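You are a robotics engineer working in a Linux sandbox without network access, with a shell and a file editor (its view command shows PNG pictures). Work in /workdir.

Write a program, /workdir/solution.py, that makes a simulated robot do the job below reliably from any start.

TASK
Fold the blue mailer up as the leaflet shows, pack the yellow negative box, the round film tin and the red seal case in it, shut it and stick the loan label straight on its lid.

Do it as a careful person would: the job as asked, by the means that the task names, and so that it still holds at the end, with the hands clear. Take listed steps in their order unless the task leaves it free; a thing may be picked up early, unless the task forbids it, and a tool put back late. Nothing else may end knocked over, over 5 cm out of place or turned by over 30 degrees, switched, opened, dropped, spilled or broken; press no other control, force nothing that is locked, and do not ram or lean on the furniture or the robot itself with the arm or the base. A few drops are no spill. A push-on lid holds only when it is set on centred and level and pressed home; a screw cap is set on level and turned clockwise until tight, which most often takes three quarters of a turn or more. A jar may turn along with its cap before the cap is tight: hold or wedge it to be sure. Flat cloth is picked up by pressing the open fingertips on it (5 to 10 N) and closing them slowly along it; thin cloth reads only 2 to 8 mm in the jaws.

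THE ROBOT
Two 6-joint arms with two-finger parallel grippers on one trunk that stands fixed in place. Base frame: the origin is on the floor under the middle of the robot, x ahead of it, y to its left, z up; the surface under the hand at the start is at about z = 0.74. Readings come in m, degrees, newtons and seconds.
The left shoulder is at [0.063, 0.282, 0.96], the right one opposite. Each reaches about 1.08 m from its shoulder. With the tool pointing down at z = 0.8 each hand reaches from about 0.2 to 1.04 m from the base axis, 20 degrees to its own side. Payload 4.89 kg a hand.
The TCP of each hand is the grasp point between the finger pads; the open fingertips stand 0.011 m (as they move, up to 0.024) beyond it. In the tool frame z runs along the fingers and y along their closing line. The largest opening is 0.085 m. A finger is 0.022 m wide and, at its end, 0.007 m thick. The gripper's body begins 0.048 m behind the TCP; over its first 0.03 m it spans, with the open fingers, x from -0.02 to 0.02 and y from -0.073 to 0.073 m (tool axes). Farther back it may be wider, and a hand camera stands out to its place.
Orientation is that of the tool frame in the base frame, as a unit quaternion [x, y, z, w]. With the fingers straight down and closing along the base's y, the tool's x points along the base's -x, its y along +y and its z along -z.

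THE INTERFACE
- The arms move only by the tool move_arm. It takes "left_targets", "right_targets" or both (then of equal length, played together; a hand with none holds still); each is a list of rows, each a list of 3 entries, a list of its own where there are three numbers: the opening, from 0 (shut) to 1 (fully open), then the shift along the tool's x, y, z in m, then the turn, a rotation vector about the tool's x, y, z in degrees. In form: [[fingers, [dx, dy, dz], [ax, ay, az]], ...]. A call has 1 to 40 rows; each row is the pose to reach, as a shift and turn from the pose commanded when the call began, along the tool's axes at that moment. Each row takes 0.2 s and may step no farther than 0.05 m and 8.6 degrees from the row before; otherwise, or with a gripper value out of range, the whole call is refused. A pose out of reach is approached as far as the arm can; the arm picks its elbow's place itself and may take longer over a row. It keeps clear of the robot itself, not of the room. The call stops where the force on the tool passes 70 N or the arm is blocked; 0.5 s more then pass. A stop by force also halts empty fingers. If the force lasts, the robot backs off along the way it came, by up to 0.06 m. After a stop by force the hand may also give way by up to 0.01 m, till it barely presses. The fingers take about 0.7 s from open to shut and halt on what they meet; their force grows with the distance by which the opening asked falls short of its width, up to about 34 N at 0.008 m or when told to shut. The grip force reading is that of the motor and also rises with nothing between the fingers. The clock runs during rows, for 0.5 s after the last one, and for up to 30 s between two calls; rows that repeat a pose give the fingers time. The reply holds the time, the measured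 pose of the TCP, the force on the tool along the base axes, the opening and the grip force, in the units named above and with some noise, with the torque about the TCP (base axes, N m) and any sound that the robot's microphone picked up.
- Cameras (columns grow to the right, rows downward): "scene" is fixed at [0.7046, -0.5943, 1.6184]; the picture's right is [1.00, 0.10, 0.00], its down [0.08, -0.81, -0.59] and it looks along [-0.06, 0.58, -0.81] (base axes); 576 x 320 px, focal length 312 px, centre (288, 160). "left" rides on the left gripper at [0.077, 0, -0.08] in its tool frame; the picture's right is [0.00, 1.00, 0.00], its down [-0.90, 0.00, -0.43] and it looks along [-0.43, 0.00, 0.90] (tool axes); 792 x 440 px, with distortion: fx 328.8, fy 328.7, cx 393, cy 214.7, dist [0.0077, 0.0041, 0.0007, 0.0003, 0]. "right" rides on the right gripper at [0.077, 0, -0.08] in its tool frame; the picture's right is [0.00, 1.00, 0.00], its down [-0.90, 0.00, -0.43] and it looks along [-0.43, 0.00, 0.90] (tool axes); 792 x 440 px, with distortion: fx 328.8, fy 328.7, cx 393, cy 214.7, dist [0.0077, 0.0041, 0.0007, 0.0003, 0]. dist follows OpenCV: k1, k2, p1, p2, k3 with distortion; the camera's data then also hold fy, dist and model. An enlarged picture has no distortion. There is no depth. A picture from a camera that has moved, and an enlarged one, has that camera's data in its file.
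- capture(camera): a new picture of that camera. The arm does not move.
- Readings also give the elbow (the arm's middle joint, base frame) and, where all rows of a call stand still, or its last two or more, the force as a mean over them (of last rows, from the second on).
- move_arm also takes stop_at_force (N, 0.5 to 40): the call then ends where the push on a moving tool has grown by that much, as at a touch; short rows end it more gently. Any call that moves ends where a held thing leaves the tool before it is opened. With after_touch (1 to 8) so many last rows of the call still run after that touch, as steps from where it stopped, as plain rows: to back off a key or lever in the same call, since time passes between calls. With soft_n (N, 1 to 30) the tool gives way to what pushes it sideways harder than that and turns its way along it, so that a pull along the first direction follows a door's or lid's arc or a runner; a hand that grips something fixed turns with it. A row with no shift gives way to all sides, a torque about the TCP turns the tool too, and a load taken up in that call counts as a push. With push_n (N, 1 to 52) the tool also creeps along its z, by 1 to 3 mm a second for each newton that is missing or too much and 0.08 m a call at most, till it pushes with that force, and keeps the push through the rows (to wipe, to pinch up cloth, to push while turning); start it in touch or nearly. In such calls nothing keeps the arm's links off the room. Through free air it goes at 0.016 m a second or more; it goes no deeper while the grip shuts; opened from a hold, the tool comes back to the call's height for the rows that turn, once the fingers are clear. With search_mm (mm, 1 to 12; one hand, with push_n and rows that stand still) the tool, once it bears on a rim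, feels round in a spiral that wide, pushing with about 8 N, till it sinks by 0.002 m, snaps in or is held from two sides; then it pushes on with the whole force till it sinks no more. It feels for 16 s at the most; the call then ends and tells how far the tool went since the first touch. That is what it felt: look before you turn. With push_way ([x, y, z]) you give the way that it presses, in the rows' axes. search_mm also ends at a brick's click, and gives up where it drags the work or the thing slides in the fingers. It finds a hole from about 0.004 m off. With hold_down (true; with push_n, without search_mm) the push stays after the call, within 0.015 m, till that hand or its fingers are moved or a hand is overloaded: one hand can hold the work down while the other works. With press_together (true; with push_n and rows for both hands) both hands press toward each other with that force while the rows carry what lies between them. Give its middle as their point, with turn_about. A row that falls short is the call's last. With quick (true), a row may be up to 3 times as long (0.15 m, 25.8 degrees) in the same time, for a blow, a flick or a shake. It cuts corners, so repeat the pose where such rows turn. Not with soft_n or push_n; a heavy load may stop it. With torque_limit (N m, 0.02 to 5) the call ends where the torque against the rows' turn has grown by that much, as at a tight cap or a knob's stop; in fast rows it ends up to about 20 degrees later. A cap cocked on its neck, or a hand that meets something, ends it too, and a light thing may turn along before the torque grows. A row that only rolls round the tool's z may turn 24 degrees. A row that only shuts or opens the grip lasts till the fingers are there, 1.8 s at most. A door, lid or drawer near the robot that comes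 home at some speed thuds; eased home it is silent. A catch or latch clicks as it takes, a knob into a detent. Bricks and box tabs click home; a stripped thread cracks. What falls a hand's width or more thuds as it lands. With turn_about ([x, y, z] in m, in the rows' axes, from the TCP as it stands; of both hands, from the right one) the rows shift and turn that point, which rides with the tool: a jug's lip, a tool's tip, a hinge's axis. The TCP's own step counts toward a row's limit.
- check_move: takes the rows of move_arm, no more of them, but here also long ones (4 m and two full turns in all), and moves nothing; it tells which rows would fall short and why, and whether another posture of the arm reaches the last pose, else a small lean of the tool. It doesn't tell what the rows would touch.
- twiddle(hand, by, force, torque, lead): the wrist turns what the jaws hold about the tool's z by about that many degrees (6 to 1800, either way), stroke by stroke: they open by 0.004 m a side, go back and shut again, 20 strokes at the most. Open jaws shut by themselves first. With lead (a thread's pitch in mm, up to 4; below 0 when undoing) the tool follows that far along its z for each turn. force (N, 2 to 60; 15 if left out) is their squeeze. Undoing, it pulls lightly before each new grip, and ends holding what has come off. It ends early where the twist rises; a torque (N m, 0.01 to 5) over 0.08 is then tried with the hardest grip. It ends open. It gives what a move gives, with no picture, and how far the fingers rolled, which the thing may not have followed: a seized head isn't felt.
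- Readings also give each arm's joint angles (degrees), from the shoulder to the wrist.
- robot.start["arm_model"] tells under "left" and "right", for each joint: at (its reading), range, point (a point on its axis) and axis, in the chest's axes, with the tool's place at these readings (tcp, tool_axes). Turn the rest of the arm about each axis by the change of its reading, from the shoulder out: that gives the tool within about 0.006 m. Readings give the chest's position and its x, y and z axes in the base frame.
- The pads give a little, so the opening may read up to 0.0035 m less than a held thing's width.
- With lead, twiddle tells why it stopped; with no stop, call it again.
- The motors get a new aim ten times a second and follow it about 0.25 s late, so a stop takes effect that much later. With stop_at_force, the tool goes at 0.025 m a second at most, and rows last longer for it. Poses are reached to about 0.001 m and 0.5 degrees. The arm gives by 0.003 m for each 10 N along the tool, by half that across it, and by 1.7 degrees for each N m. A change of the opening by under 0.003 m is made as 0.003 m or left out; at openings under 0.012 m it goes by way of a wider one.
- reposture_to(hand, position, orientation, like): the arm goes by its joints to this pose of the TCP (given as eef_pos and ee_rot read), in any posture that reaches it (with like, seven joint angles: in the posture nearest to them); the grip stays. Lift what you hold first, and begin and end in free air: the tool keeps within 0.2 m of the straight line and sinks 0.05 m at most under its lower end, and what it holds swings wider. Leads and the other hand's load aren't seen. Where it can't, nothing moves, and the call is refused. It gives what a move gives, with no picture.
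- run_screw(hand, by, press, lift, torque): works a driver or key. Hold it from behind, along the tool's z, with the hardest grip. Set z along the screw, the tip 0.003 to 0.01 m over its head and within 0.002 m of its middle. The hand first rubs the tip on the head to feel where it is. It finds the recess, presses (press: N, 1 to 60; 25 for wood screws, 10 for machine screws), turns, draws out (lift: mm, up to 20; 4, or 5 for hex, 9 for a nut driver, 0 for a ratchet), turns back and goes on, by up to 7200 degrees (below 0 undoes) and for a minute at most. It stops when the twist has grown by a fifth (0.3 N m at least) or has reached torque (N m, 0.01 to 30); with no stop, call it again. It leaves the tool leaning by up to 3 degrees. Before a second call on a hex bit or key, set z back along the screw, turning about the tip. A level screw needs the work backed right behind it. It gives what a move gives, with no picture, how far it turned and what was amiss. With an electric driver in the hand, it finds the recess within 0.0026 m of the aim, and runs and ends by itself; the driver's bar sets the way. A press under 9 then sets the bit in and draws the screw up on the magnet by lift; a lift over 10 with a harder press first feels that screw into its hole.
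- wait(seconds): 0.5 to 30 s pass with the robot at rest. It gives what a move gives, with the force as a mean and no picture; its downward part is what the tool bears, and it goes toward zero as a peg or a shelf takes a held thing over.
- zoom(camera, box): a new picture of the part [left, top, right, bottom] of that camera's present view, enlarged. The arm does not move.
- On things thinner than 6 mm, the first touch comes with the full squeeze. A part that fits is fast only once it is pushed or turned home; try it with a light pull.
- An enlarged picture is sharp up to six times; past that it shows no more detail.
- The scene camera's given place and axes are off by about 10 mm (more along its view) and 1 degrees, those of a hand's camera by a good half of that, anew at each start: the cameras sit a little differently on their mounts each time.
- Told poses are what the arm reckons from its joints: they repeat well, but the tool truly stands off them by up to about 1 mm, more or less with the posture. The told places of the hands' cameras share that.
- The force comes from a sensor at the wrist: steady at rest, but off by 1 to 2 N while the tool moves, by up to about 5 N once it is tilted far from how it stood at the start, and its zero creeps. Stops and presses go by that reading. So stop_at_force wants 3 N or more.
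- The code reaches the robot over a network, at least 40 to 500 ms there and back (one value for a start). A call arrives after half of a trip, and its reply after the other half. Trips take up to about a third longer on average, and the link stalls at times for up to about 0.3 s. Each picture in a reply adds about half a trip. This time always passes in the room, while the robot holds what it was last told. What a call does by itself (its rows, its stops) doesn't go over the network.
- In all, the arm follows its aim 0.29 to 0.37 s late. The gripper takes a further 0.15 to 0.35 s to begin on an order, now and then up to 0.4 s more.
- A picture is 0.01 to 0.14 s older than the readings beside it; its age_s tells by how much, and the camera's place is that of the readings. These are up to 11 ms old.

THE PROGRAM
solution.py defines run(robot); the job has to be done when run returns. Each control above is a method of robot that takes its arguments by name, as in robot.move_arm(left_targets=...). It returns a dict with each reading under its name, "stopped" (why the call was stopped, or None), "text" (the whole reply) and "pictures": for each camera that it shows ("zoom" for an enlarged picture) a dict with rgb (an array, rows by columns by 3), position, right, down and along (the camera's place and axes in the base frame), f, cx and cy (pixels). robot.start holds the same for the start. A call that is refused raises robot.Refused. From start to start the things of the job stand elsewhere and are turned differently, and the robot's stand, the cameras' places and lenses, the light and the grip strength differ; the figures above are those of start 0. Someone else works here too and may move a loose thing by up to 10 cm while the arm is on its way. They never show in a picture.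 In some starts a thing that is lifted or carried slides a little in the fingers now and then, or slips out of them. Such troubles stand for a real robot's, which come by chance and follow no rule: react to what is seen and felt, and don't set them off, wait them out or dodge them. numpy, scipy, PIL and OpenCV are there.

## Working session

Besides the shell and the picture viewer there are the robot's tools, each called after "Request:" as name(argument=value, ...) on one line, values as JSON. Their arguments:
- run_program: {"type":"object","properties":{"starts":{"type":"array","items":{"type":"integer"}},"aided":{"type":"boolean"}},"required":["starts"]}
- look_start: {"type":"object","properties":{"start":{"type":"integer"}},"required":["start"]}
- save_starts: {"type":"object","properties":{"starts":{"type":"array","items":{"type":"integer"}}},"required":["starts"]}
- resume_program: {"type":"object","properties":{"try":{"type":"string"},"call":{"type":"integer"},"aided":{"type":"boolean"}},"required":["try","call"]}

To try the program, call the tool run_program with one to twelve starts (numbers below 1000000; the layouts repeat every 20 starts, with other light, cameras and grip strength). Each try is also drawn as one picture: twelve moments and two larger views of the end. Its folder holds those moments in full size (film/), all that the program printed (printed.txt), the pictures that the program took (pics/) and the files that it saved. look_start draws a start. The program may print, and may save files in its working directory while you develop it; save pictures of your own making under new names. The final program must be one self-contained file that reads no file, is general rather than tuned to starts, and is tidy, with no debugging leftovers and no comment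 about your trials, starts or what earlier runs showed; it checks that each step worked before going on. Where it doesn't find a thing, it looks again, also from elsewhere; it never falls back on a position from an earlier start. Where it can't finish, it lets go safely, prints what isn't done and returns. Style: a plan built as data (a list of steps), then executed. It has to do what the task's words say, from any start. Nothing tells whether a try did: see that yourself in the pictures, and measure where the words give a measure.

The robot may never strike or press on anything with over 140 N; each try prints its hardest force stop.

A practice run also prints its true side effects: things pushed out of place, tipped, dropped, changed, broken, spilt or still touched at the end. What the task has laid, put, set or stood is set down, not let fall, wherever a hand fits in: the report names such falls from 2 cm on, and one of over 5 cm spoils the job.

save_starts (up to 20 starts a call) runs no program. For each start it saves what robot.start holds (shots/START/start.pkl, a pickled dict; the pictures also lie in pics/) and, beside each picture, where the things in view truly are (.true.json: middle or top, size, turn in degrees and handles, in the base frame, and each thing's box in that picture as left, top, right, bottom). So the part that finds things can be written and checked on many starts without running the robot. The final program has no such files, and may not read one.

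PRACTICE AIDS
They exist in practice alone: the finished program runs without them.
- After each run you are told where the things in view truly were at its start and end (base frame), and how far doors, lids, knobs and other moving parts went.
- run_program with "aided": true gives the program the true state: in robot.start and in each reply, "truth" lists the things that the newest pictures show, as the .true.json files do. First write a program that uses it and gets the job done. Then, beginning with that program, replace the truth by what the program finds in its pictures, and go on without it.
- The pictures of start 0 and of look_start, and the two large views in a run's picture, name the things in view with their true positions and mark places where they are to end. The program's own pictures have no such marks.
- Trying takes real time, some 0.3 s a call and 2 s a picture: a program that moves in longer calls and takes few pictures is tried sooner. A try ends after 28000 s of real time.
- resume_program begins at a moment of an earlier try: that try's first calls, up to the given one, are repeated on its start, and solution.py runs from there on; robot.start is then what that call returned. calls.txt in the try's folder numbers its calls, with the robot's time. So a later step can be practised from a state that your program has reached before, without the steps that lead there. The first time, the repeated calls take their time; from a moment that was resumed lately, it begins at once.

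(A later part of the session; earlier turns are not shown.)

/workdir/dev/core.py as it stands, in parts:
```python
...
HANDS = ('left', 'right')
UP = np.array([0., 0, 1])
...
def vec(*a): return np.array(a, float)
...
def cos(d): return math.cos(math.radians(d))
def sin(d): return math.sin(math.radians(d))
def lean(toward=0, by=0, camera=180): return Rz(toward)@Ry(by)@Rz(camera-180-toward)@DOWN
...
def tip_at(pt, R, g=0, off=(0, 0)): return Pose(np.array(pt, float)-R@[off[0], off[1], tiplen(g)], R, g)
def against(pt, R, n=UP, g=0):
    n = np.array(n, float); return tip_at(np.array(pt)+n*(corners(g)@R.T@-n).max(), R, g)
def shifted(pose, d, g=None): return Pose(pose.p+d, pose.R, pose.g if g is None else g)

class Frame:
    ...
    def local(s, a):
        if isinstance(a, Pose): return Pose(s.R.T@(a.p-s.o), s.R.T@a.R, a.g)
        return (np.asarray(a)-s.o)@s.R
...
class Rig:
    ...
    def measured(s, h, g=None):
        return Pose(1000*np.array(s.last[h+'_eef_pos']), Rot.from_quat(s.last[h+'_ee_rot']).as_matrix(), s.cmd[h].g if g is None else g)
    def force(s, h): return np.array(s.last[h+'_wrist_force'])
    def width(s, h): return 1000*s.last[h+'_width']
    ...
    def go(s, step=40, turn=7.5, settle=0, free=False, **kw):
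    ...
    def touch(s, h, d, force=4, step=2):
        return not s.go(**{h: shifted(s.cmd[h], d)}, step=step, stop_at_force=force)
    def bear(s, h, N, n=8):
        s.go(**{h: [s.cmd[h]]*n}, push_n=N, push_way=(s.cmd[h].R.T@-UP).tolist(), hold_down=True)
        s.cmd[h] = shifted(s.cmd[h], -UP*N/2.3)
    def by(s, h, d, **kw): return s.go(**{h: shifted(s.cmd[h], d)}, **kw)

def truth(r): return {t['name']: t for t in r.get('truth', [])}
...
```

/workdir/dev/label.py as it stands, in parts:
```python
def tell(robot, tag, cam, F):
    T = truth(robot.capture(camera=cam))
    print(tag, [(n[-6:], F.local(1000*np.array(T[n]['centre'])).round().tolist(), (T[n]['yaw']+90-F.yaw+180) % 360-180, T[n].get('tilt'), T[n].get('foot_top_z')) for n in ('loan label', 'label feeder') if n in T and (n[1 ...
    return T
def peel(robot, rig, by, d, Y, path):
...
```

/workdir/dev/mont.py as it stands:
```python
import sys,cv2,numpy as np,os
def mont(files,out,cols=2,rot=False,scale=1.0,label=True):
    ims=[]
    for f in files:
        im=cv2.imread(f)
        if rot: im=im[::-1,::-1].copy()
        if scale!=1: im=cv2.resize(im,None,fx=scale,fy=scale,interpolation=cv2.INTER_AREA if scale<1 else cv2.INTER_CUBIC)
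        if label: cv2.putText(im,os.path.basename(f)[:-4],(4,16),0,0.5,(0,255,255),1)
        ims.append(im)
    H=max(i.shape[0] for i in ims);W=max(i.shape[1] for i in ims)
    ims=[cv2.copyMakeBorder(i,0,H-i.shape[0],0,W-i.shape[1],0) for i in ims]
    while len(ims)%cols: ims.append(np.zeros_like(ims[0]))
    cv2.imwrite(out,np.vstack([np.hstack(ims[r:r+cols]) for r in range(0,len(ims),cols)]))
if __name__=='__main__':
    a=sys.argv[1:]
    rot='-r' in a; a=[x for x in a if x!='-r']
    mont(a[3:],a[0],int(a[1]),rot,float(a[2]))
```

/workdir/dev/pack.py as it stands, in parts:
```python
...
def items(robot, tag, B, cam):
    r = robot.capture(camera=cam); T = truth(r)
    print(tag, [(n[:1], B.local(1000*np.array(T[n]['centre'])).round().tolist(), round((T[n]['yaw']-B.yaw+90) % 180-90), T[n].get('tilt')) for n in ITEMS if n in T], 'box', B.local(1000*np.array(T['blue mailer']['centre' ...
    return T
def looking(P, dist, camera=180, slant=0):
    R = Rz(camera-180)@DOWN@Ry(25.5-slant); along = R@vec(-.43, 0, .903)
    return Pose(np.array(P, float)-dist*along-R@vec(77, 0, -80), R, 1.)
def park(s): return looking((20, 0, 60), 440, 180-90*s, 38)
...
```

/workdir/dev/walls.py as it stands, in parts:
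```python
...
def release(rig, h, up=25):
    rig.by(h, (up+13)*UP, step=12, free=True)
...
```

Request:
resume_program(try="030_start6", call=524, aided=true)

```text
start 6: the program ran to its end; ended at 680 s after 38 calls; force stops 0; side effects: loan label is still touched; picture: runs/038_start6/film.png
truly, at the start (base frame, m): blue mailer middle [0.654, -0.052, 0.741], turned -94.0 degrees; yellow negative box middle [0.72, 0.295, 0.753], turned -90.0 degrees; blue mailer inside top [0.658, -0.052, 0.743], turned -94.0 degrees; round film tin middle [0.639, 0.295, 0.753], turned -90.0 degrees; red seal case middle [0.558, 0.295, 0.753], turned -90.0 degrees; loan label middle [0.679, -0.428, 0.815], turned -93.0 degrees; blue mailer right outer wall middle [0.645, -0.191, 0.741], turned to 0.0 degrees (shut 90.0, open 0.0); blue mailer right wall top middle [0.642, -0.226, 0.741], turned to 0.0 degrees (shut 90.0, open 0.0); blue mailer right back ear middle [0.737, -0.19, 0.741], turned to 0.0 degrees (shut 90.0, open 0.0); blue mailer right inner wall middle [0.64, -0.26, 0.741], turned to 0.0 degrees (shut 90.0, open 0.0); blue mailer right front ear middle [0.554, -0.178, 0.741], turned to -0.0 degrees (shut 90.0, open 0.0); pine loan tray middle [0.64, 0.295, 0.745], turned -90.0 degrees; blue mailer back wall middle [0.747, -0.058, 0.741], turned to 0.0 degrees (shut 90.0, open 0.0); blue mailer front wall middle [0.561, -0.046, 0.741], turned to 0.0 degrees (shut 90.0, open 0.0); blue mailer right lid wing middle [0.831, -0.184, 0.741], turned to 0.0 degrees (shut 90.0, open 0.0); blue mailer lid middle [0.838, -0.064, 0.741], turned to 0.0 degrees (shut 90.0, open 0.0)
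truly, at the end (base frame, m): yellow negative box middle [0.72, 0.295, 0.753], turned -90.0 degrees; round film tin middle [0.639, 0.295, 0.753], turned -90.0 degrees; red seal case middle [0.558, 0.295, 0.753], turned -90.0 degrees; loan label middle [0.689, -0.431, 0.869], turned -85.0 degrees; label feeder middle [0.715, -0.43, 0.777], turned -93.0 degrees; blue mailer right wall top middle [0.626, -0.16, 0.805], turned to 78.9 degrees (shut 90.0, open 0.0); blue mailer right outer wall middle [0.626, -0.163, 0.773], turned to 89.7 degrees (shut 90.0, open 0.0); blue mailer right inner wall middle [0.626, -0.156, 0.775], turned to 100.3 degrees (shut 90.0, open 0.0); red patch lead middle [0.806, -0.55, 0.743]; white patch lead middle [0.806, -0.61, 0.743]; blue mailer lid middle [0.629, -0.055, 0.802], turned to 91.0 degrees (shut 90.0, open 0.0); blue mailer tuck flap middle [0.57, -0.053, 0.772], turned to 88.6 degrees (shut 90.0, open 0.0); blue mailer front wall middle [0.567, -0.053, 0.773], turned to 89.2 degrees (shut 90.0, open 0.0); red patch plug middle [0.919, -0.533, 0.747], turned -90.0 degrees; red patch plug middle [0.919, -0.567, 0.747], turned -90.0 degrees; white patch plug middle [0.919, -0.594, 0.747], turned -90.0 degrees
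truly, parts that move: blue mailer right outer wall turns from 90 (shut) to 0 (open) degrees: 0 at the start, 0 to 89.7 on the way, 89.7 at the end; blue mailer right wall top turns from 90 (shut) to 0 (open) degrees: 0 at the start, 0 to 78.9 on the way, 78.9 at the end; blue mailer right back ear turns from 90 (shut) to 0 (open) degrees: 0 at the start, 0 to 0 on the way, 0 at the end; blue mailer right inner wall turns from 90 (shut) to 0 (open) degrees: 0 at the start, 0 to 100.3 on the way, 100.3 at the end; blue mailer right front ear turns from 90 (shut) to 0 (open) degrees: -0 at the start, -0 to -0 on the way, -0 at the end; blue mailer back wall turns from 90 (shut) to 0 (open) degrees: 0 at the start, 0 to 91.1 on the way, 91.1 at the end; blue mailer front wall turns from 90 (shut) to 0 (open) degrees: 0 at the start, 0 to 89.2 on the way, 89.2 at the end; blue mailer right lid wing turns from 90 (shut) to 0 (open) degrees: 0 at the start, 0 to 89.7 on the way, 89.7 at the end
0.8 15.9 [ 3.4 -1.   5. ]
[ 0.9  0.8 -0.9] (-29.4, 5.1, 70) [(' label', [1.0, 0.0, 5.0], 0.0, 0, [0.814, 0.827])]
[ 1.8  0.2 -1.6] (-28.3, 7.5, 60) [(' label', [1.0, 0.0, 8.0], 0.0, 0, [0.814, 0.831])]
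[ 0.9  1.  -2.5] (-26.8, 9.6, 50) [(' label', [1.0, 0.0, 10.0], 0.0, 0, [0.814, 0.836])]
[ 0.7  0.8 -1.6] (-25.9, 10.6, 45) [(' label', [1.0, 0.0, 11.0], 0.0, 0, [0.814, 0.838])]
[ 3.8  2.2 -3. ] (-26.6, 11.3, 45) [(' label', [1.0, 0.0, 11.0], 0.0, 0, [0.814, 0.837])]
[ 4.9  1.9 -5.7] (-27.3, 12.0, 45) [(' label', [1.0, 0.0, 11.0], 0.0, 0, [0.814, 0.838])]
[ 6.7  0.8 -7.1] (-28.0, 12.7, 45) [(' label', [1.0, 0.0, 11.0], 0.0, 0, [0.814, 0.838])]
[ 7.9  3.  -7.4] (-28.7, 13.4, 45) [(' label', [1.0, 0.0, 11.0], 0.0, 0, [0.814, 0.838])]
[ 8.1  2.4 -6.9] (-29.4, 14.1, 45) [(' label', [0.0, 0.0, 11.0], 0.0, 0, [0.814, 0.838])]
[ 8.5  3.  -9.2] (-30.1, 14.8, 45) [(' label', [0.0, 0.0, 11.0], 0.0, 0, [0.814, 0.838])]
[ 0.2 -0.2 -0.1] (-30.9, 15.6, 45) [(' label', [-3.0, -1.0, 14.0], -1.0, 8, [0.815, 0.843])]
[ 0.3  0.2 -0.3] (-32.3, 17.0, 45) [(' label', [-4.0, -1.0, 14.0], -1.0, 9, [0.815, 0.844])]
[0.4 0.1 0. ] (-34.4, 19.1, 45) [(' label', [-6.0, -1.0, 15.0], -1.0, 11, [0.815, 0.846])]
[ 0.1 -0.  -0.1] (-10, 40, 50) [(' label', [17.0, -1.0, 25.0], 1.0, 30, [0.815, 0.866])]
[ 0.4 -0.1 -0.5] (-10, 80, 60) [(' label', [10.0, -2.0, 55.0], 8.0, 44, [0.832, 0.908])]
```

```bash
cd /workdir
cat dev/core.py dev/walls.py dev/lid.py dev/pack.py dev/label.py - > solution.py <<'E'
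def run(robot):
    rig = Rig(robot)
    rig.go(left=shifted(rig.cmd['left'], vec(0, 60, 120)), right=shifted(rig.cmd['right'], vec(0, -60, 120)))
    A = lambda a, r: (round(-15.3-r*cos(a), 1), round(r*sin(a), 1), 90-a)
    peel(robot, rig, 70, 18, -52, [A(20, 12.5), A(40, 12.5), A(55, 12.5), A(68, 12.5)]+[A(80, r) for r in (12.5, 13.5, 14.5, 15.5, 16.5, 17.5, 19, 21, 24)]+[(-10, 40, 50), (-10, 80, 60)])
E
```

```text
(no output)
```

Request:
resume_program(try="030_start6", call=524, aided=true)

```text
start 6: the program ran to its end; ended at 680 s after 38 calls; force stops 0; side effects: loan label is still touched; picture: runs/039_start6/film.png
truly, at the start (base frame, m): blue mailer middle [0.654, -0.052, 0.741], turned -94.0 degrees; yellow negative box middle [0.72, 0.295, 0.753], turned -90.0 degrees; blue mailer inside top [0.658, -0.052, 0.743], turned -94.0 degrees; round film tin middle [0.639, 0.295, 0.753], turned -90.0 degrees; red seal case middle [0.558, 0.295, 0.753], turned -90.0 degrees; loan label middle [0.679, -0.428, 0.815], turned -93.0 degrees; blue mailer right outer wall middle [0.645, -0.191, 0.741], turned to 0.0 degrees (shut 90.0, open 0.0); blue mailer right wall top middle [0.642, -0.226, 0.741], turned to 0.0 degrees (shut 90.0, open 0.0); blue mailer right back ear middle [0.737, -0.19, 0.741], turned to 0.0 degrees (shut 90.0, open 0.0); blue mailer right inner wall middle [0.64, -0.26, 0.741], turned to 0.0 degrees (shut 90.0, open 0.0); blue mailer right front ear middle [0.554, -0.178, 0.741], turned to -0.0 degrees (shut 90.0, open 0.0); pine loan tray middle [0.64, 0.295, 0.745], turned -90.0 degrees; blue mailer back wall middle [0.747, -0.058, 0.741], turned to 0.0 degrees (shut 90.0, open 0.0); blue mailer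 front wall middle [0.561, -0.046, 0.741], turned to 0.0 degrees (shut 90.0, open 0.0); blue mailer right lid wing middle [0.831, -0.184, 0.741], turned to 0.0 degrees (shut 90.0, open 0.0); blue mailer lid middle [0.838, -0.064, 0.741], turned to 0.0 degrees (shut 90.0, open 0.0)
truly, at the end (base frame, m): yellow negative box middle [0.72, 0.295, 0.753], turned -90.0 degrees; round film tin middle [0.639, 0.295, 0.753], turned -90.0 degrees; red seal case middle [0.558, 0.295, 0.753], turned -90.0 degrees; loan label middle [0.687, -0.429, 0.87], turned -83.0 degrees; label feeder middle [0.716, -0.43, 0.777], turned -93.0 degrees; blue mailer right wall top middle [0.626, -0.16, 0.805], turned to 78.9 degrees (shut 90.0, open 0.0); blue mailer right outer wall middle [0.626, -0.163, 0.773], turned to 89.7 degrees (shut 90.0, open 0.0); blue mailer right inner wall middle [0.626, -0.156, 0.775], turned to 100.3 degrees (shut 90.0, open 0.0); red patch lead middle [0.806, -0.55, 0.743]; white patch lead middle [0.806, -0.61, 0.743]; blue mailer lid middle [0.629, -0.055, 0.802], turned to 91.0 degrees (shut 90.0, open 0.0); blue mailer tuck flap middle [0.57, -0.053, 0.772], turned to 88.6 degrees (shut 90.0, open 0.0); blue mailer front wall middle [0.567, -0.053, 0.773], turned to 89.2 degrees (shut 90.0, open 0.0); red patch plug middle [0.919, -0.533, 0.747], turned -90.0 degrees; red patch plug middle [0.919, -0.567, 0.747], turned -90.0 degrees; white patch plug middle [0.919, -0.594, 0.747], turned -90.0 degrees
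truly, parts that move: blue mailer right outer wall turns from 90 (shut) to 0 (open) degrees: 0 at the start, 0 to 89.7 on the way, 89.7 at the end; blue mailer right wall top turns from 90 (shut) to 0 (open) degrees: 0 at the start, 0 to 78.9 on the way, 78.9 at the end; blue mailer right back ear turns from 90 (shut) to 0 (open) degrees: 0 at the start, 0 to 0 on the way, 0 at the end; blue mailer right inner wall turns from 90 (shut) to 0 (open) degrees: 0 at the start, 0 to 100.3 on the way, 100.3 at the end; blue mailer right front ear turns from 90 (shut) to 0 (open) degrees: -0 at the start, -0 to -0 on the way, -0 at the end; blue mailer back wall turns from 90 (shut) to 0 (open) degrees: 0 at the start, 0 to 91.1 on the way, 91.1 at the end; blue mailer front wall turns from 90 (shut) to 0 (open) degrees: 0 at the start, 0 to 89.2 on the way, 89.2 at the end; blue mailer right lid wing turns from 90 (shut) to 0 (open) degrees: 0 at the start, 0 to 89.7 on the way, 89.7 at the end
0.4 16.0 [ 2.6 -0.9  2.8]
[-0.3  0.9 -1.5] (-27.0, 4.3, 70) [(' label', [1.0, 0.0, 5.0], 0.0, 0, [0.814, 0.827])]
[ 0.8 -0.1 -2.6] (-24.9, 8.0, 50) [(' label', [1.0, 0.0, 10.0], 0.0, 0, [0.814, 0.836])]
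[-0.8 -1.7 -2.7] (-22.5, 10.2, 35) [(' label', [1.0, 0.0, 13.0], 0.0, 0, [0.814, 0.841])]
[-1.2  0.8 -1.2] (-20.0, 11.6, 22) [(' label', [1.0, 0.0, 14.0], 0.0, 0, [0.814, 0.845])]
[-1.7  0.2 -0.8] (-17.5, 12.3, 10) [(' label', [1.0, 0.0, 15.0], 0.0, 0, [0.814, 0.847])]
[-1.5  0.5 -1.4] (-17.6, 13.3, 10) [(' label', [1.0, 0.0, 16.0], 0.0, 0, [0.814, 0.847])]
[-1.3 -1.2 -1. ] (-17.8, 14.3, 10) [(' label', [1.0, 0.0, 16.0], 0.0, 2, [0.814, 0.847])]
[-1.  -0.9 -0.8] (-18.0, 15.3, 10) [(' label', [1.0, 0.0, 16.0], 0.0, 2, [0.814, 0.847])]
[-0.6 -0.3 -0.8] (-18.2, 16.2, 10) [(' label', [1.0, 0.0, 16.0], 0.0, 4, [0.814, 0.848])]
[-0.5 -0.2 -0.3] (-18.3, 17.2, 10) [(' label', [1.0, 0.0, 17.0], 0.0, 5, [0.814, 0.849])]
[-0.7  0.1 -1. ] (-18.6, 18.7, 10) [(' label', [1.0, 0.0, 18.0], 1.0, 8, [0.814, 0.851])]
[ 0.1 -0.  -0.7] (-18.9, 20.7, 10) [(' label', [1.0, 0.0, 18.0], 0.0, 9, [0.814, 0.852])]
[ 2.2 -0.2 -0.7] (-19.5, 23.6, 10) [(' label', [1.0, 0.0, 19.0], 0.0, 13, [0.814, 0.855])]
[ 0.2 -0.1 -0.2] (-10, 40, 50) [(' label', [14.0, 1.0, 25.0], 3.0, 30, [0.815, 0.866])]
[ 0.   0.3 -0.2] (-10, 80, 60) [(' label', [8.0, -1.0, 55.0], 10.0, 43, [0.833, 0.908])]
```

```bash
cd /workdir
cat >> dev/label.py <<'E'
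def peel2(robot, rig, by=55, Y=-52):
    rig.go(right=looking((690, -428, 815), 230, 180, 0)); t = truth(robot.capture(camera='right'))['loan label']
    L = Frame(t['centre'][0]*1000, t['centre'][1]*1000, t['yaw']+90, 815)
    P = lambda x, z, g, by=by: tip_at((x, Y, z), lean(180, by, 270), g)
    A = lambda a, r: P(-15.3-r*cos(a), r*sin(a), 0, 90-a)
    rig.go(right=L([P(-90, 70, .35), P(-70, 3, .35)])); rig.go(right=L(P(-28, 3, .35)), step=8, settle=1)
    rig.go(right=L(P(-28, 3, 0)), settle=4); print(rig.width('right'), rig.last['right_grasp_force'])
    rig.go(right=L([A(40, 12.5), A(60, 12.5), A(80, 12.5), A(80, 24)]), step=3); print(rig.force('right'))
    rig.go(right=L([P(-18, 45, 0, 40), P(-25, 75, 0, 80)]), step=10); tell(robot, 'off', 'right', L)
def lay(robot, rig, B, by=80):
    P = lambda x, z, by=by, g=0, y=0: tip_at((-28+x, -72+y, 66+z), lean(180, by, 270), g)
    rig.go(right=B(P(0, 70)), step=20); rig.go(left=B(looking((0, -20, 90), 230, 90, 60))); tell(robot, 'over', 'left', B)
    for k in ((0, 45), (0, 36), (0, 28), (0, 22, 75), (0, 16, 65), (0, 10, 55)):
        rig.go(right=B(P(*k)), step=5, settle=2); print(rig.force('right'), end=''); tell(robot, k, 'left', B)
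    R = lean(90, 25, 90)
    for x, y in ((15, 15), (25, -25)):
        rig.go(left=B([against((x, y, 110), R), against((x, y, 72), R)]), free=True); rig.touch('left', -14*UP, 8); print(B.local(rig.measured('left')).p-against((x, y, 66), R).p)
        if y > 0: rig.by('left', 30*UP)
    rig.bear('left', 10); tell(robot, 'pressed', 'left', B)
    rig.go(right=B(P(0, 11, 55, .14)), settle=3); tell(robot, 'open', 'left', B)
    for k in ((-8, 12), (-16, 13), (-26, 14), (-50, 20)):
        rig.go(right=B(P(*k, 55, .14)), step=4, settle=1); print(rig.force('right'), end=''); tell(robot, k, 'left', B)
    release(rig, 'left', 60); rig.go(right=B(P(-60, 120, 30, 0, -150)), left=B(looking((0, -20, 66), 200, 90, 55))); tell(robot, 'laid', 'left', B)
    rig.go(left=B(looking((0, -20, 66), 220, 180, 0))); tell(robot, 'laid', 'left', B)
E
cat dev/core.py dev/walls.py dev/lid.py dev/pack.py dev/label.py - > solution.py <<'E'
def run(robot):
    rig = Rig(robot); B = Frame(629, -55, -2)
    rig.go(left=shifted(rig.cmd['left'], vec(0, 60, 120)), right=shifted(rig.cmd['right'], vec(0, -60, 120)))
    peel2(robot, rig); lay(robot, rig, B)
E
```

```text
(no output)
```

Request:
resume_program(try="030_start6", call=524, aided=true)

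```text
start 6: the program ran to its end; ended at 695 s after 46 calls; force stops 0; side effects: none; picture: runs/040_start6/film.png
truly, at the start (base frame, m): blue mailer middle [0.654, -0.052, 0.741], turned -94.0 degrees; yellow negative box middle [0.72, 0.295, 0.753], turned -90.0 degrees; blue mailer inside top [0.658, -0.052, 0.743], turned -94.0 degrees; round film tin middle [0.639, 0.295, 0.753], turned -90.0 degrees; red seal case middle [0.558, 0.295, 0.753], turned -90.0 degrees; loan label middle [0.679, -0.428, 0.815], turned -93.0 degrees; blue mailer right outer wall middle [0.645, -0.191, 0.741], turned to 0.0 degrees (shut 90.0, open 0.0); blue mailer right wall top middle [0.642, -0.226, 0.741], turned to 0.0 degrees (shut 90.0, open 0.0); blue mailer right back ear middle [0.737, -0.19, 0.741], turned to 0.0 degrees (shut 90.0, open 0.0); blue mailer right inner wall middle [0.64, -0.26, 0.741], turned to 0.0 degrees (shut 90.0, open 0.0); blue mailer right front ear middle [0.554, -0.178, 0.741], turned to -0.0 degrees (shut 90.0, open 0.0); pine loan tray middle [0.64, 0.295, 0.745], turned -90.0 degrees; blue mailer back wall middle [0.747, -0.058, 0.741], turned to 0.0 degrees (shut 90.0, open 0.0); blue mailer front wall middle [0.561, -0.046, 0.741], turned to 0.0 degrees (shut 90.0, open 0.0); blue mailer right lid wing middle [0.831, -0.184, 0.741], turned to 0.0 degrees (shut 90.0, open 0.0); blue mailer lid middle [0.838, -0.064, 0.741], turned to 0.0 degrees (shut 90.0, open 0.0)
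truly, at the end (base frame, m): yellow negative box middle [0.72, 0.295, 0.753], turned -90.0 degrees; red seal case middle [0.558, 0.295, 0.753], turned -90.0 degrees; loan label middle [0.63, -0.075, 0.805], turned -93.0 degrees; blue mailer lid middle [0.63, -0.056, 0.802], turned to 91.5 degrees (shut 90.0, open 0.0); blue mailer right wall top middle [0.625, -0.161, 0.805], turned to 78.9 degrees (shut 90.0, open 0.0); blue mailer back wall middle [0.69, -0.058, 0.773], turned to 90.7 degrees (shut 90.0, open 0.0); blue mailer right lid wing middle [0.626, -0.153, 0.779], turned to 89.7 degrees (shut 90.0, open 0.0); blue mailer right inner wall middle [0.625, -0.157, 0.775], turned to 100.4 degrees (shut 90.0, open 0.0); blue mailer left wall top middle [0.633, 0.05, 0.804], turned to 90.9 degrees (shut 90.0, open 0.0); blue mailer right outer wall middle [0.625, -0.164, 0.773], turned to 89.7 degrees (shut 90.0, open 0.0); blue mailer tuck flap middle [0.571, -0.053, 0.772], turned to 88.1 degrees (shut 90.0, open 0.0); blue mailer front wall middle [0.567, -0.053, 0.773], turned to 89.4 degrees (shut 90.0, open 0.0); blue mailer left lid wing middle [0.634, 0.041, 0.779], turned to 90.5 degrees (shut 90.0, open 0.0); blue mailer left inner wall middle [0.633, 0.046, 0.773], turned to 88.4 degrees (shut 90.0, open 0.0); blue mailer left outer wall middle [0.633, 0.053, 0.773], turned to 89.6 degrees (shut 90.0, open 0.0); blue mailer left front ear middle [0.599, 0.051, 0.772], turned to 89.5 degrees (shut 90.0, open 0.0)
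truly, parts that move: blue mailer right outer wall turns from 90 (shut) to 0 (open) degrees: 0 at the start, 0 to 89.7 on the way, 89.7 at the end; blue mailer right wall top turns from 90 (shut) to 0 (open) degrees: 0 at the start, 0 to 78.9 on the way, 78.9 at the end; blue mailer right back ear turns from 90 (shut) to 0 (open) degrees: 0 at the start, 0 to 0 on the way, 0 at the end; blue mailer right inner wall turns from 90 (shut) to 0 (open) degrees: 0 at the start, 0 to 100.4 on the way, 100.4 at the end; blue mailer right front ear turns from 90 (shut) to 0 (open) degrees: -0 at the start, -0 to -0 on the way, -0 at the end; blue mailer back wall turns from 90 (shut) to 0 (open) degrees: 0 at the start, 0 to 91.1 on the way, 90.7 at the end; blue mailer front wall turns from 90 (shut) to 0 (open) degrees: 0 at the start, 0 to 89.4 on the way, 89.4 at the end; blue mailer right lid wing turns from 90 (shut) to 0 (open) degrees: 0 at the start, 0 to 89.7 on the way, 89.7 at the end
0.8 15.8
[ 2.2 -1.3 -0.5]
off [(' label', [1.0, 0.0, 55.0], 7.0, 31, [0.839, 0.901])]
over [(' label', [-2.0, -21.0, 114.0], 7.0, 31, [0.823, 0.886])]
[ 5.8 -0.4 -0.6](0, 45) [(' label', [-1.0, -21.0, 93.0], 5.0, 28, [0.805, 0.86])]
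[ 6.4 -0.8 -0.9](0, 36) [(' label', [-0.0, -20.0, 87.0], 3.0, 23, [0.805, 0.849])]
[ 5.8 -0.2 -0.8](0, 28) [(' label', [2.0, -20.0, 82.0], 2.0, 19, [0.805, 0.839])]
[ 5.7 -0.7 -0.9](0, 22, 75) [(' label', [3.0, -20.0, 79.0], 1.0, 15, [0.805, 0.832])]
[ 5.3 -0.4 -0.7](0, 16, 65) [(' label', [3.0, -19.0, 77.0], 0.0, 9, [0.806, 0.828])]
[ 4.5 -0.4 -0.1](0, 10, 55) [(' label', [2.0, -19.0, 74.0], -1.0, 2, [0.804, 0.824])]
[ 1.2 -0.3 -1.8]
[-0.8  0.4 -1.6]
pressed [(' label', [3.0, -20.0, 72.0], -1.0, 2, [0.802, 0.823])]
open [(' label', [3.0, -20.0, 70.0], -1.0, 2, [0.802, 0.819])]
[ 5.1 -0.6 -0.2](-8, 12) [(' label', [2.0, -20.0, 68.0], -1.0, 2, [0.802, 0.815])]
[ 5.2 -0.8 -0.4](-16, 13) [(' label', [2.0, -20.0, 65.0], -1.0, 2, [0.802, 0.807])]
[ 5.2 -0.6 -0.6](-26, 14) [(' label', [2.0, -20.0, 65.0], -1.0, 2, [0.802, 0.807])]
[ 4.8 -0.3 -0.6](-50, 20) [(' label', [2.0, -20.0, 65.0], -1.0, 2, [0.802, 0.807])]
laid [(' label', [2.0, -20.0, 65.0], -1.0, 2, [0.802, 0.807])]
laid [(' label', [2.0, -20.0, 65.0], -1.0, 2, [0.802, 0.807])]
```

```bash
cd /workdir; python3 dev/mont.py view/a.png 3 0.65 -r $(ls runs/040_start6/pics/*_left.png | tail -15 | sed -n '1p;2p;4p;7p;8p;9p;12p;14p;15p')
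```

```text
(no output)
```

View /workdir/view/a.png

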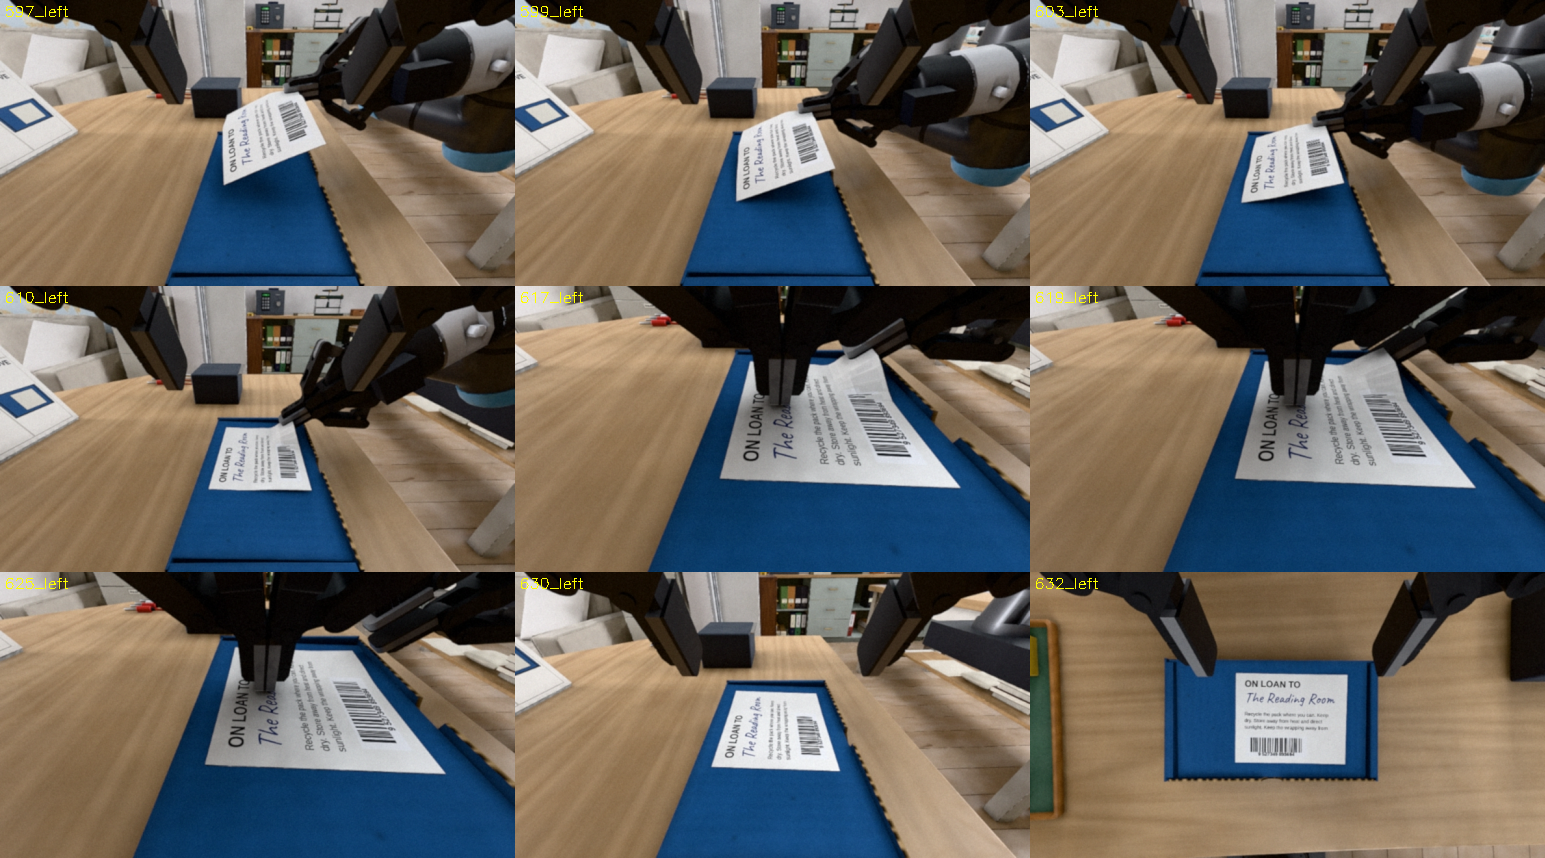

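```bash
cd /workdir
cat dev/core.py dev/pack.py - > solution.py <<'E'
def run(robot):
    rig = Rig(robot); log = []
    def shot(tag, *hands):
        for h in hands:
            r = robot.capture(camera=h); log.append(dict(tag=tag, hand=h, pic=r['pictures'][h], truth=truth(r), pos=r[h+'_eef_pos'], rot=r[h+'_ee_rot']))
    rig.go(left=looking((610, 210, 740), 500, 180, 5), right=looking((610, -210, 740), 500, 180, 5)); shot('wide', *HANDS)
    T = {k: v for e in log for k, v in e['truth'].items()}; m = T['blue mailer']; B = Frame(m['centre'][0]*1000, m['centre'][1]*1000, 0)
    rig.go(left=B(park(1)), right=B(park(-1))); shot('park', *HANDS)
    t = 1000*np.array(T['round film tin']['centre']); l = 1000*np.array(T['loan label']['centre'])
    rig.go(left=looking(t, 300, 135, 10), right=looking(l, 240, 225, 10)); shot('near', *HANDS)
    pickle.dump(log, open('log.pkl', 'wb'))
E
```

```text
(no output)
```

Request:
run_program(starts=[0,1,2,3,4,5,6,7,8,9], aided=true)

```text
start 0: the program crashed; ended at 2 s after 2 calls; force stops 0; side effects: none; picture: runs/041_start0/film.png
truly, at the start (base frame, m): blue mailer middle [0.624, -0.036, 0.741], turned -112.0 degrees; yellow negative box middle [0.538, 0.319, 0.753], turned 92.0 degrees; blue mailer inside top [0.628, -0.037, 0.743], turned -112.0 degrees; round film tin middle [0.619, 0.321, 0.753], turned 92.0 degrees; red seal case middle [0.7, 0.323, 0.753], turned 92.0 degrees; loan label middle [0.66, -0.345, 0.815], turned -94.0 degrees; blue mailer right outer wall middle [0.572, -0.166, 0.741], turned to 0.0 degrees (shut 90.0, open 0.0); blue mailer right back ear middle [0.66, -0.193, 0.741], turned to 0.0 degrees (shut 90.0, open 0.0); blue mailer right wall top middle [0.559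, -0.198, 0.741], turned to 0.0 degrees (shut 90.0, open 0.0); blue mailer right inner wall middle [0.547, -0.23, 0.741], turned to 0.0 degrees (shut 90.0, open 0.0); blue mailer back wall middle [0.711, -0.07, 0.741], turned to -0.0 degrees (shut 90.0, open 0.0); blue mailer right front ear middle [0.49, -0.124, 0.741], turned to -0.0 degrees (shut 90.0, open 0.0); pine loan tray middle [0.618, 0.321, 0.745], turned 92.0 degrees; blue mailer front wall middle [0.538, -0.001, 0.741], turned to 0.0 degrees (shut 90.0, open 0.0); blue mailer right lid wing middle [0.752, -0.216, 0.741], turned to 0.0 degrees (shut 90.0, open 0.0); blue mailer lid middle [0.796, -0.104, 0.741], turned to 0.0 degrees (shut 90.0, open 0.0)
truly, at the end (base frame, m): blue mailer middle [0.624, -0.036, 0.741], turned -112.0 degrees; yellow negative box middle [0.538, 0.319, 0.753], turned 92.0 degrees; blue mailer inside top [0.628, -0.037, 0.743], turned -112.0 degrees; round film tin middle [0.619, 0.321, 0.753], turned 92.0 degrees; red seal case middle [0.7, 0.323, 0.753], turned 92.0 degrees; loan label middle [0.66, -0.345, 0.815], turned -94.0 degrees; label feeder middle [0.696, -0.347, 0.777], turned -94.0 degrees; blue mailer right back ear middle [0.66, -0.193, 0.741], turned to 0.0 degrees (shut 90.0, open 0.0); blue mailer right wall top middle [0.559, -0.198, 0.741], turned to 0.0 degrees (shut 90.0, open 0.0); blue mailer right outer wall middle [0.572, -0.166, 0.741], turned to 0.0 degrees (shut 90.0, open 0.0); blue mailer right inner wall middle [0.547, -0.23, 0.741], turned to 0.0 degrees (shut 90.0, open 0.0); blue mailer left front ear middle [0.588, 0.121, 0.741], turned to -0.0 degrees (shut 90.0, open 0.0); pine loan tray middle [0.618, 0.321, 0.745], turned 92.0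 degrees; blue mailer left inner wall middle [0.702, 0.159, 0.741], turned to 0.0 degrees (shut 90.0, open 0.0); blue mailer left wall top middle [0.689, 0.127, 0.741], turned to 0.0 degrees (shut 90.0, open 0.0); blue mailer left outer wall middle [0.676, 0.094, 0.741], turned to -0.0 degrees (shut 90.0, open 0.0)
truly, parts that move: blue mailer right outer wall turns from 90 (shut) to 0 (open) degrees: 0 at the start, 0 to 0 on the way, 0 at the end; blue mailer right back ear turns from 90 (shut) to 0 (open) degrees: 0 at the start, 0 to 0 on the way, 0 at the end; blue mailer right wall top turns from 90 (shut) to 0 (open) degrees: 0 at the start, 0 to 0 on the way, 0 at the end; blue mailer right inner wall turns from 90 (shut) to 0 (open) degrees: 0 at the start, 0 to 0 on the way, 0 at the end; blue mailer back wall turns from 90 (shut) to 0 (open) degrees: -0 at the start, -0 to -0 on the way, -0 at the end; blue mailer right front ear turns from 90 (shut) to 0 (open) degrees: -0 at the start, -0 to -0 on the way, -0 at the end; blue mailer front wall turns from 90 (shut) to 0 (open) degrees: 0 at the start, 0 to 0 on the way, 0 at the end; blue mailer right lid wing turns from 90 (shut) to 0 (open) degrees: 0 at the start, 0 to 0 on the way, 0 at the end
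Traceback (most recent call last):
  File "solution.py", line 165, in run
    rig.go(left=looking((610, 210, 740), 500, 180, 5), right=looking((610, -210, 740), 500, 180, 5)); shot('wide', *HANDS)
                                                                                                      ~~~~^^^^^^^^^^^^^^^^
  File "solution.py", line 164, in shot
    r = robot.capture(camera=h); log.append(dict(tag=tag, hand=h, pic=r['pictures'][h], truth=truth(r), pos=r[h+'_eef_pos'], rot=r[h+'_ee_rot']))
                                                                                                            ~^^^^^^^^^^^^^^
KeyError: 'left_eef_pos'

start 1: the program crashed; ended at 3 s after 2 calls; force stops 0; side effects: none; picture: runs/041_start1/film.png
truly, at the start (base frame, m): blue mailer middle [0.696, 0.064, 0.741], turned -53.0 degrees; yellow negative box middle [0.77, 0.395, 0.753], turned -90.0 degrees; blue mailer inside top [0.7, 0.066, 0.743], turned -53.0 degrees; round film tin middle [0.689, 0.395, 0.753], turned -90.0 degrees; red seal case middle [0.608, 0.395, 0.753], turned -90.0 degrees; loan label middle [0.739, -0.297, 0.815], turned -84.0 degrees; blue mailer right front ear middle [0.702, -0.097, 0.741], turned to -0.0 degrees (shut 90.0, open 0.0); blue mailer front wall middle [0.622, 0.008, 0.741], turned to 0.0 degrees (shut 90.0, open 0.0); pine loan tray middle [0.69, 0.395, 0.745], turned -90.0 degrees; label feeder middle [0.775, -0.293, 0.777], turned -84.0 degrees; blue mailer right outer wall middle [0.78, -0.049, 0.741], turned to 0.0 degrees (shut 90.0, open 0.0); blue mailer right wall top middle [0.801, -0.077, 0.741], turned to 0.0 degrees (shut 90.0, open 0.0); blue mailer right inner wall middle [0.821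, -0.104, 0.741], turned to 0.0 degrees (shut 90.0, open 0.0); blue mailer left front ear middle [0.544, 0.115, 0.741], turned to -0.0 degrees (shut 90.0, open 0.0); blue mailer left inner wall middle [0.572, 0.232, 0.741], turned to 0.0 degrees (shut 90.0, open 0.0); blue mailer left wall top middle [0.592, 0.204, 0.741], turned to 0.0 degrees (shut 90.0, open 0.0)
truly, at the end (base frame, m): blue mailer middle [0.696, 0.064, 0.741], turned -53.0 degrees; yellow negative box middle [0.77, 0.395, 0.753], turned -90.0 degrees; blue mailer inside top [0.7, 0.066, 0.743], turned -53.0 degrees; round film tin middle [0.689, 0.395, 0.753], turned -90.0 degrees; red seal case middle [0.608, 0.395, 0.753], turned -90.0 degrees; loan label middle [0.739, -0.297, 0.815], turned -84.0 degrees; blue mailer left wall top middle [0.592, 0.204, 0.741], turned to 0.0 degrees (shut 90.0, open 0.0); blue mailer left outer wall middle [0.613, 0.176, 0.741], turned to 0.0 degrees (shut 90.0, open 0.0); blue mailer left inner wall middle [0.572, 0.232, 0.741], turned to 0.0 degrees (shut 90.0, open 0.0); blue mailer left back ear middle [0.691, 0.225, 0.741], turned to 0.0 degrees (shut 90.0, open 0.0); label feeder middle [0.775, -0.293, 0.777], turned -84.0 degrees; blue mailer left front ear middle [0.544, 0.115, 0.741], turned to -0.0 degrees (shut 90.0, open 0.0); blue mailer right front ear middle [0.702, -0.097, 0.741], turned to -0.0 degrees (shut 90.0, open 0.0); blue mailer left lid wing middle [0.773, 0.271, 0.741], turned to 0.0 degrees (shut 90.0, open 0.0); blue mailer back wall middle [0.771, 0.119, 0.741], turned to -0.0 degrees (shut 90.0, open 0.0); pine loan tray middle [0.69, 0.395, 0.745], turned -90.0 degrees
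truly, parts that move: blue mailer right front ear turns from 90 (shut) to 0 (open) degrees: -0 at the start, -0 to -0 on the way, -0 at the end; blue mailer front wall turns from 90 (shut) to 0 (open) degrees: 0 at the start, 0 to 0 on the way, 0 at the end; blue mailer right outer wall turns from 90 (shut) to 0 (open) degrees: 0 at the start, 0 to 0 on the way, 0 at the end; blue mailer right wall top turns from 90 (shut) to 0 (open) degrees: 0 at the start, 0 to 0 on the way, 0 at the end; blue mailer right inner wall turns from 90 (shut) to 0 (open) degrees: 0 at the start, 0 to 0 on the way, 0 at the end; blue mailer left front ear turns from 90 (shut) to 0 (open) degrees: -0 at the start, -0 to -0 on the way, -0 at the end; blue mailer left inner wall turns from 90 (shut) to 0 (open) degrees: 0 at the start, 0 to 0 on the way, 0 at the end; blue mailer left wall top turns from 90 (shut) to 0 (open) degrees: 0 at the start, 0 to 0 on the way, 0 at the end
Traceback (most recent call last):
  File "solution.py", line 165, in run
    rig.go(left=looking((610, 210, 740), 500, 180, 5), right=looking((610, -210, 740), 500, 180, 5)); shot('wide', *HANDS)
                                                                                                      ~~~~^^^^^^^^^^^^^^^^
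  File "solution.py", line 164, in shot
    r = robot.capture(camera=h); log.append(dict(tag=tag, hand=h, pic=r['pictures'][h], truth=truth(r), pos=r[h+'_eef_pos'], rot=r[h+'_ee_rot']))
                                                                                                            ~^^^^^^^^^^^^^^
KeyError: 'left_eef_pos'

start 2: the program crashed; ended at 3 s after 2 calls; force stops 0; side effects: none; picture: runs/041_start2/film.png
truly, at the start (base frame, m): blue mailer middle [0.551, -0.099, 0.741], turned -109.0 degrees; yellow negative box middle [0.67, 0.245, 0.753], turned -90.0 degrees; blue mailer inside top [0.555, -0.1, 0.743], turned -109.0 degrees; round film tin middle [0.589, 0.245, 0.753], turned -90.0 degrees; red seal case middle [0.508, 0.245, 0.753], turned -90.0 degrees; loan label middle [0.625, -0.392, 0.815], turned -126.0 degrees; blue mailer right outer wall middle [0.506, -0.231, 0.741], turned to 0.0 degrees (shut 90.0, open 0.0); pine loan tray middle [0.59, 0.245, 0.745], turned -90.0 degrees; blue mailer right wall top middle [0.494, -0.264, 0.741], turned to 0.0 degrees (shut 90.0, open 0.0); blue mailer right back ear middle [0.595, -0.254, 0.741], turned to 0.0 degrees (shut 90.0, open 0.0); blue mailer back wall middle [0.639, -0.129, 0.741], turned to 0.0 degrees (shut 90.0, open 0.0); blue mailer right front ear middle [0.421, -0.194, 0.741], turned to -0.0 degrees (shut 90.0, open 0.0); blue mailer front wall middle [0.463, -0.069, 0.741], turned to 0.0 degrees (shut 90.0, open 0.0); blue mailer right inner wall middle [0.483, -0.297, 0.741], turned to 0.0 degrees (shut 90.0, open 0.0); blue mailer left inner wall middle [0.619, 0.099, 0.741], turned to 0.0 degrees (shut 90.0, open 0.0); blue mailer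 left wall top middle [0.608, 0.067, 0.741], turned to 0.0 degrees (shut 90.0, open 0.0)
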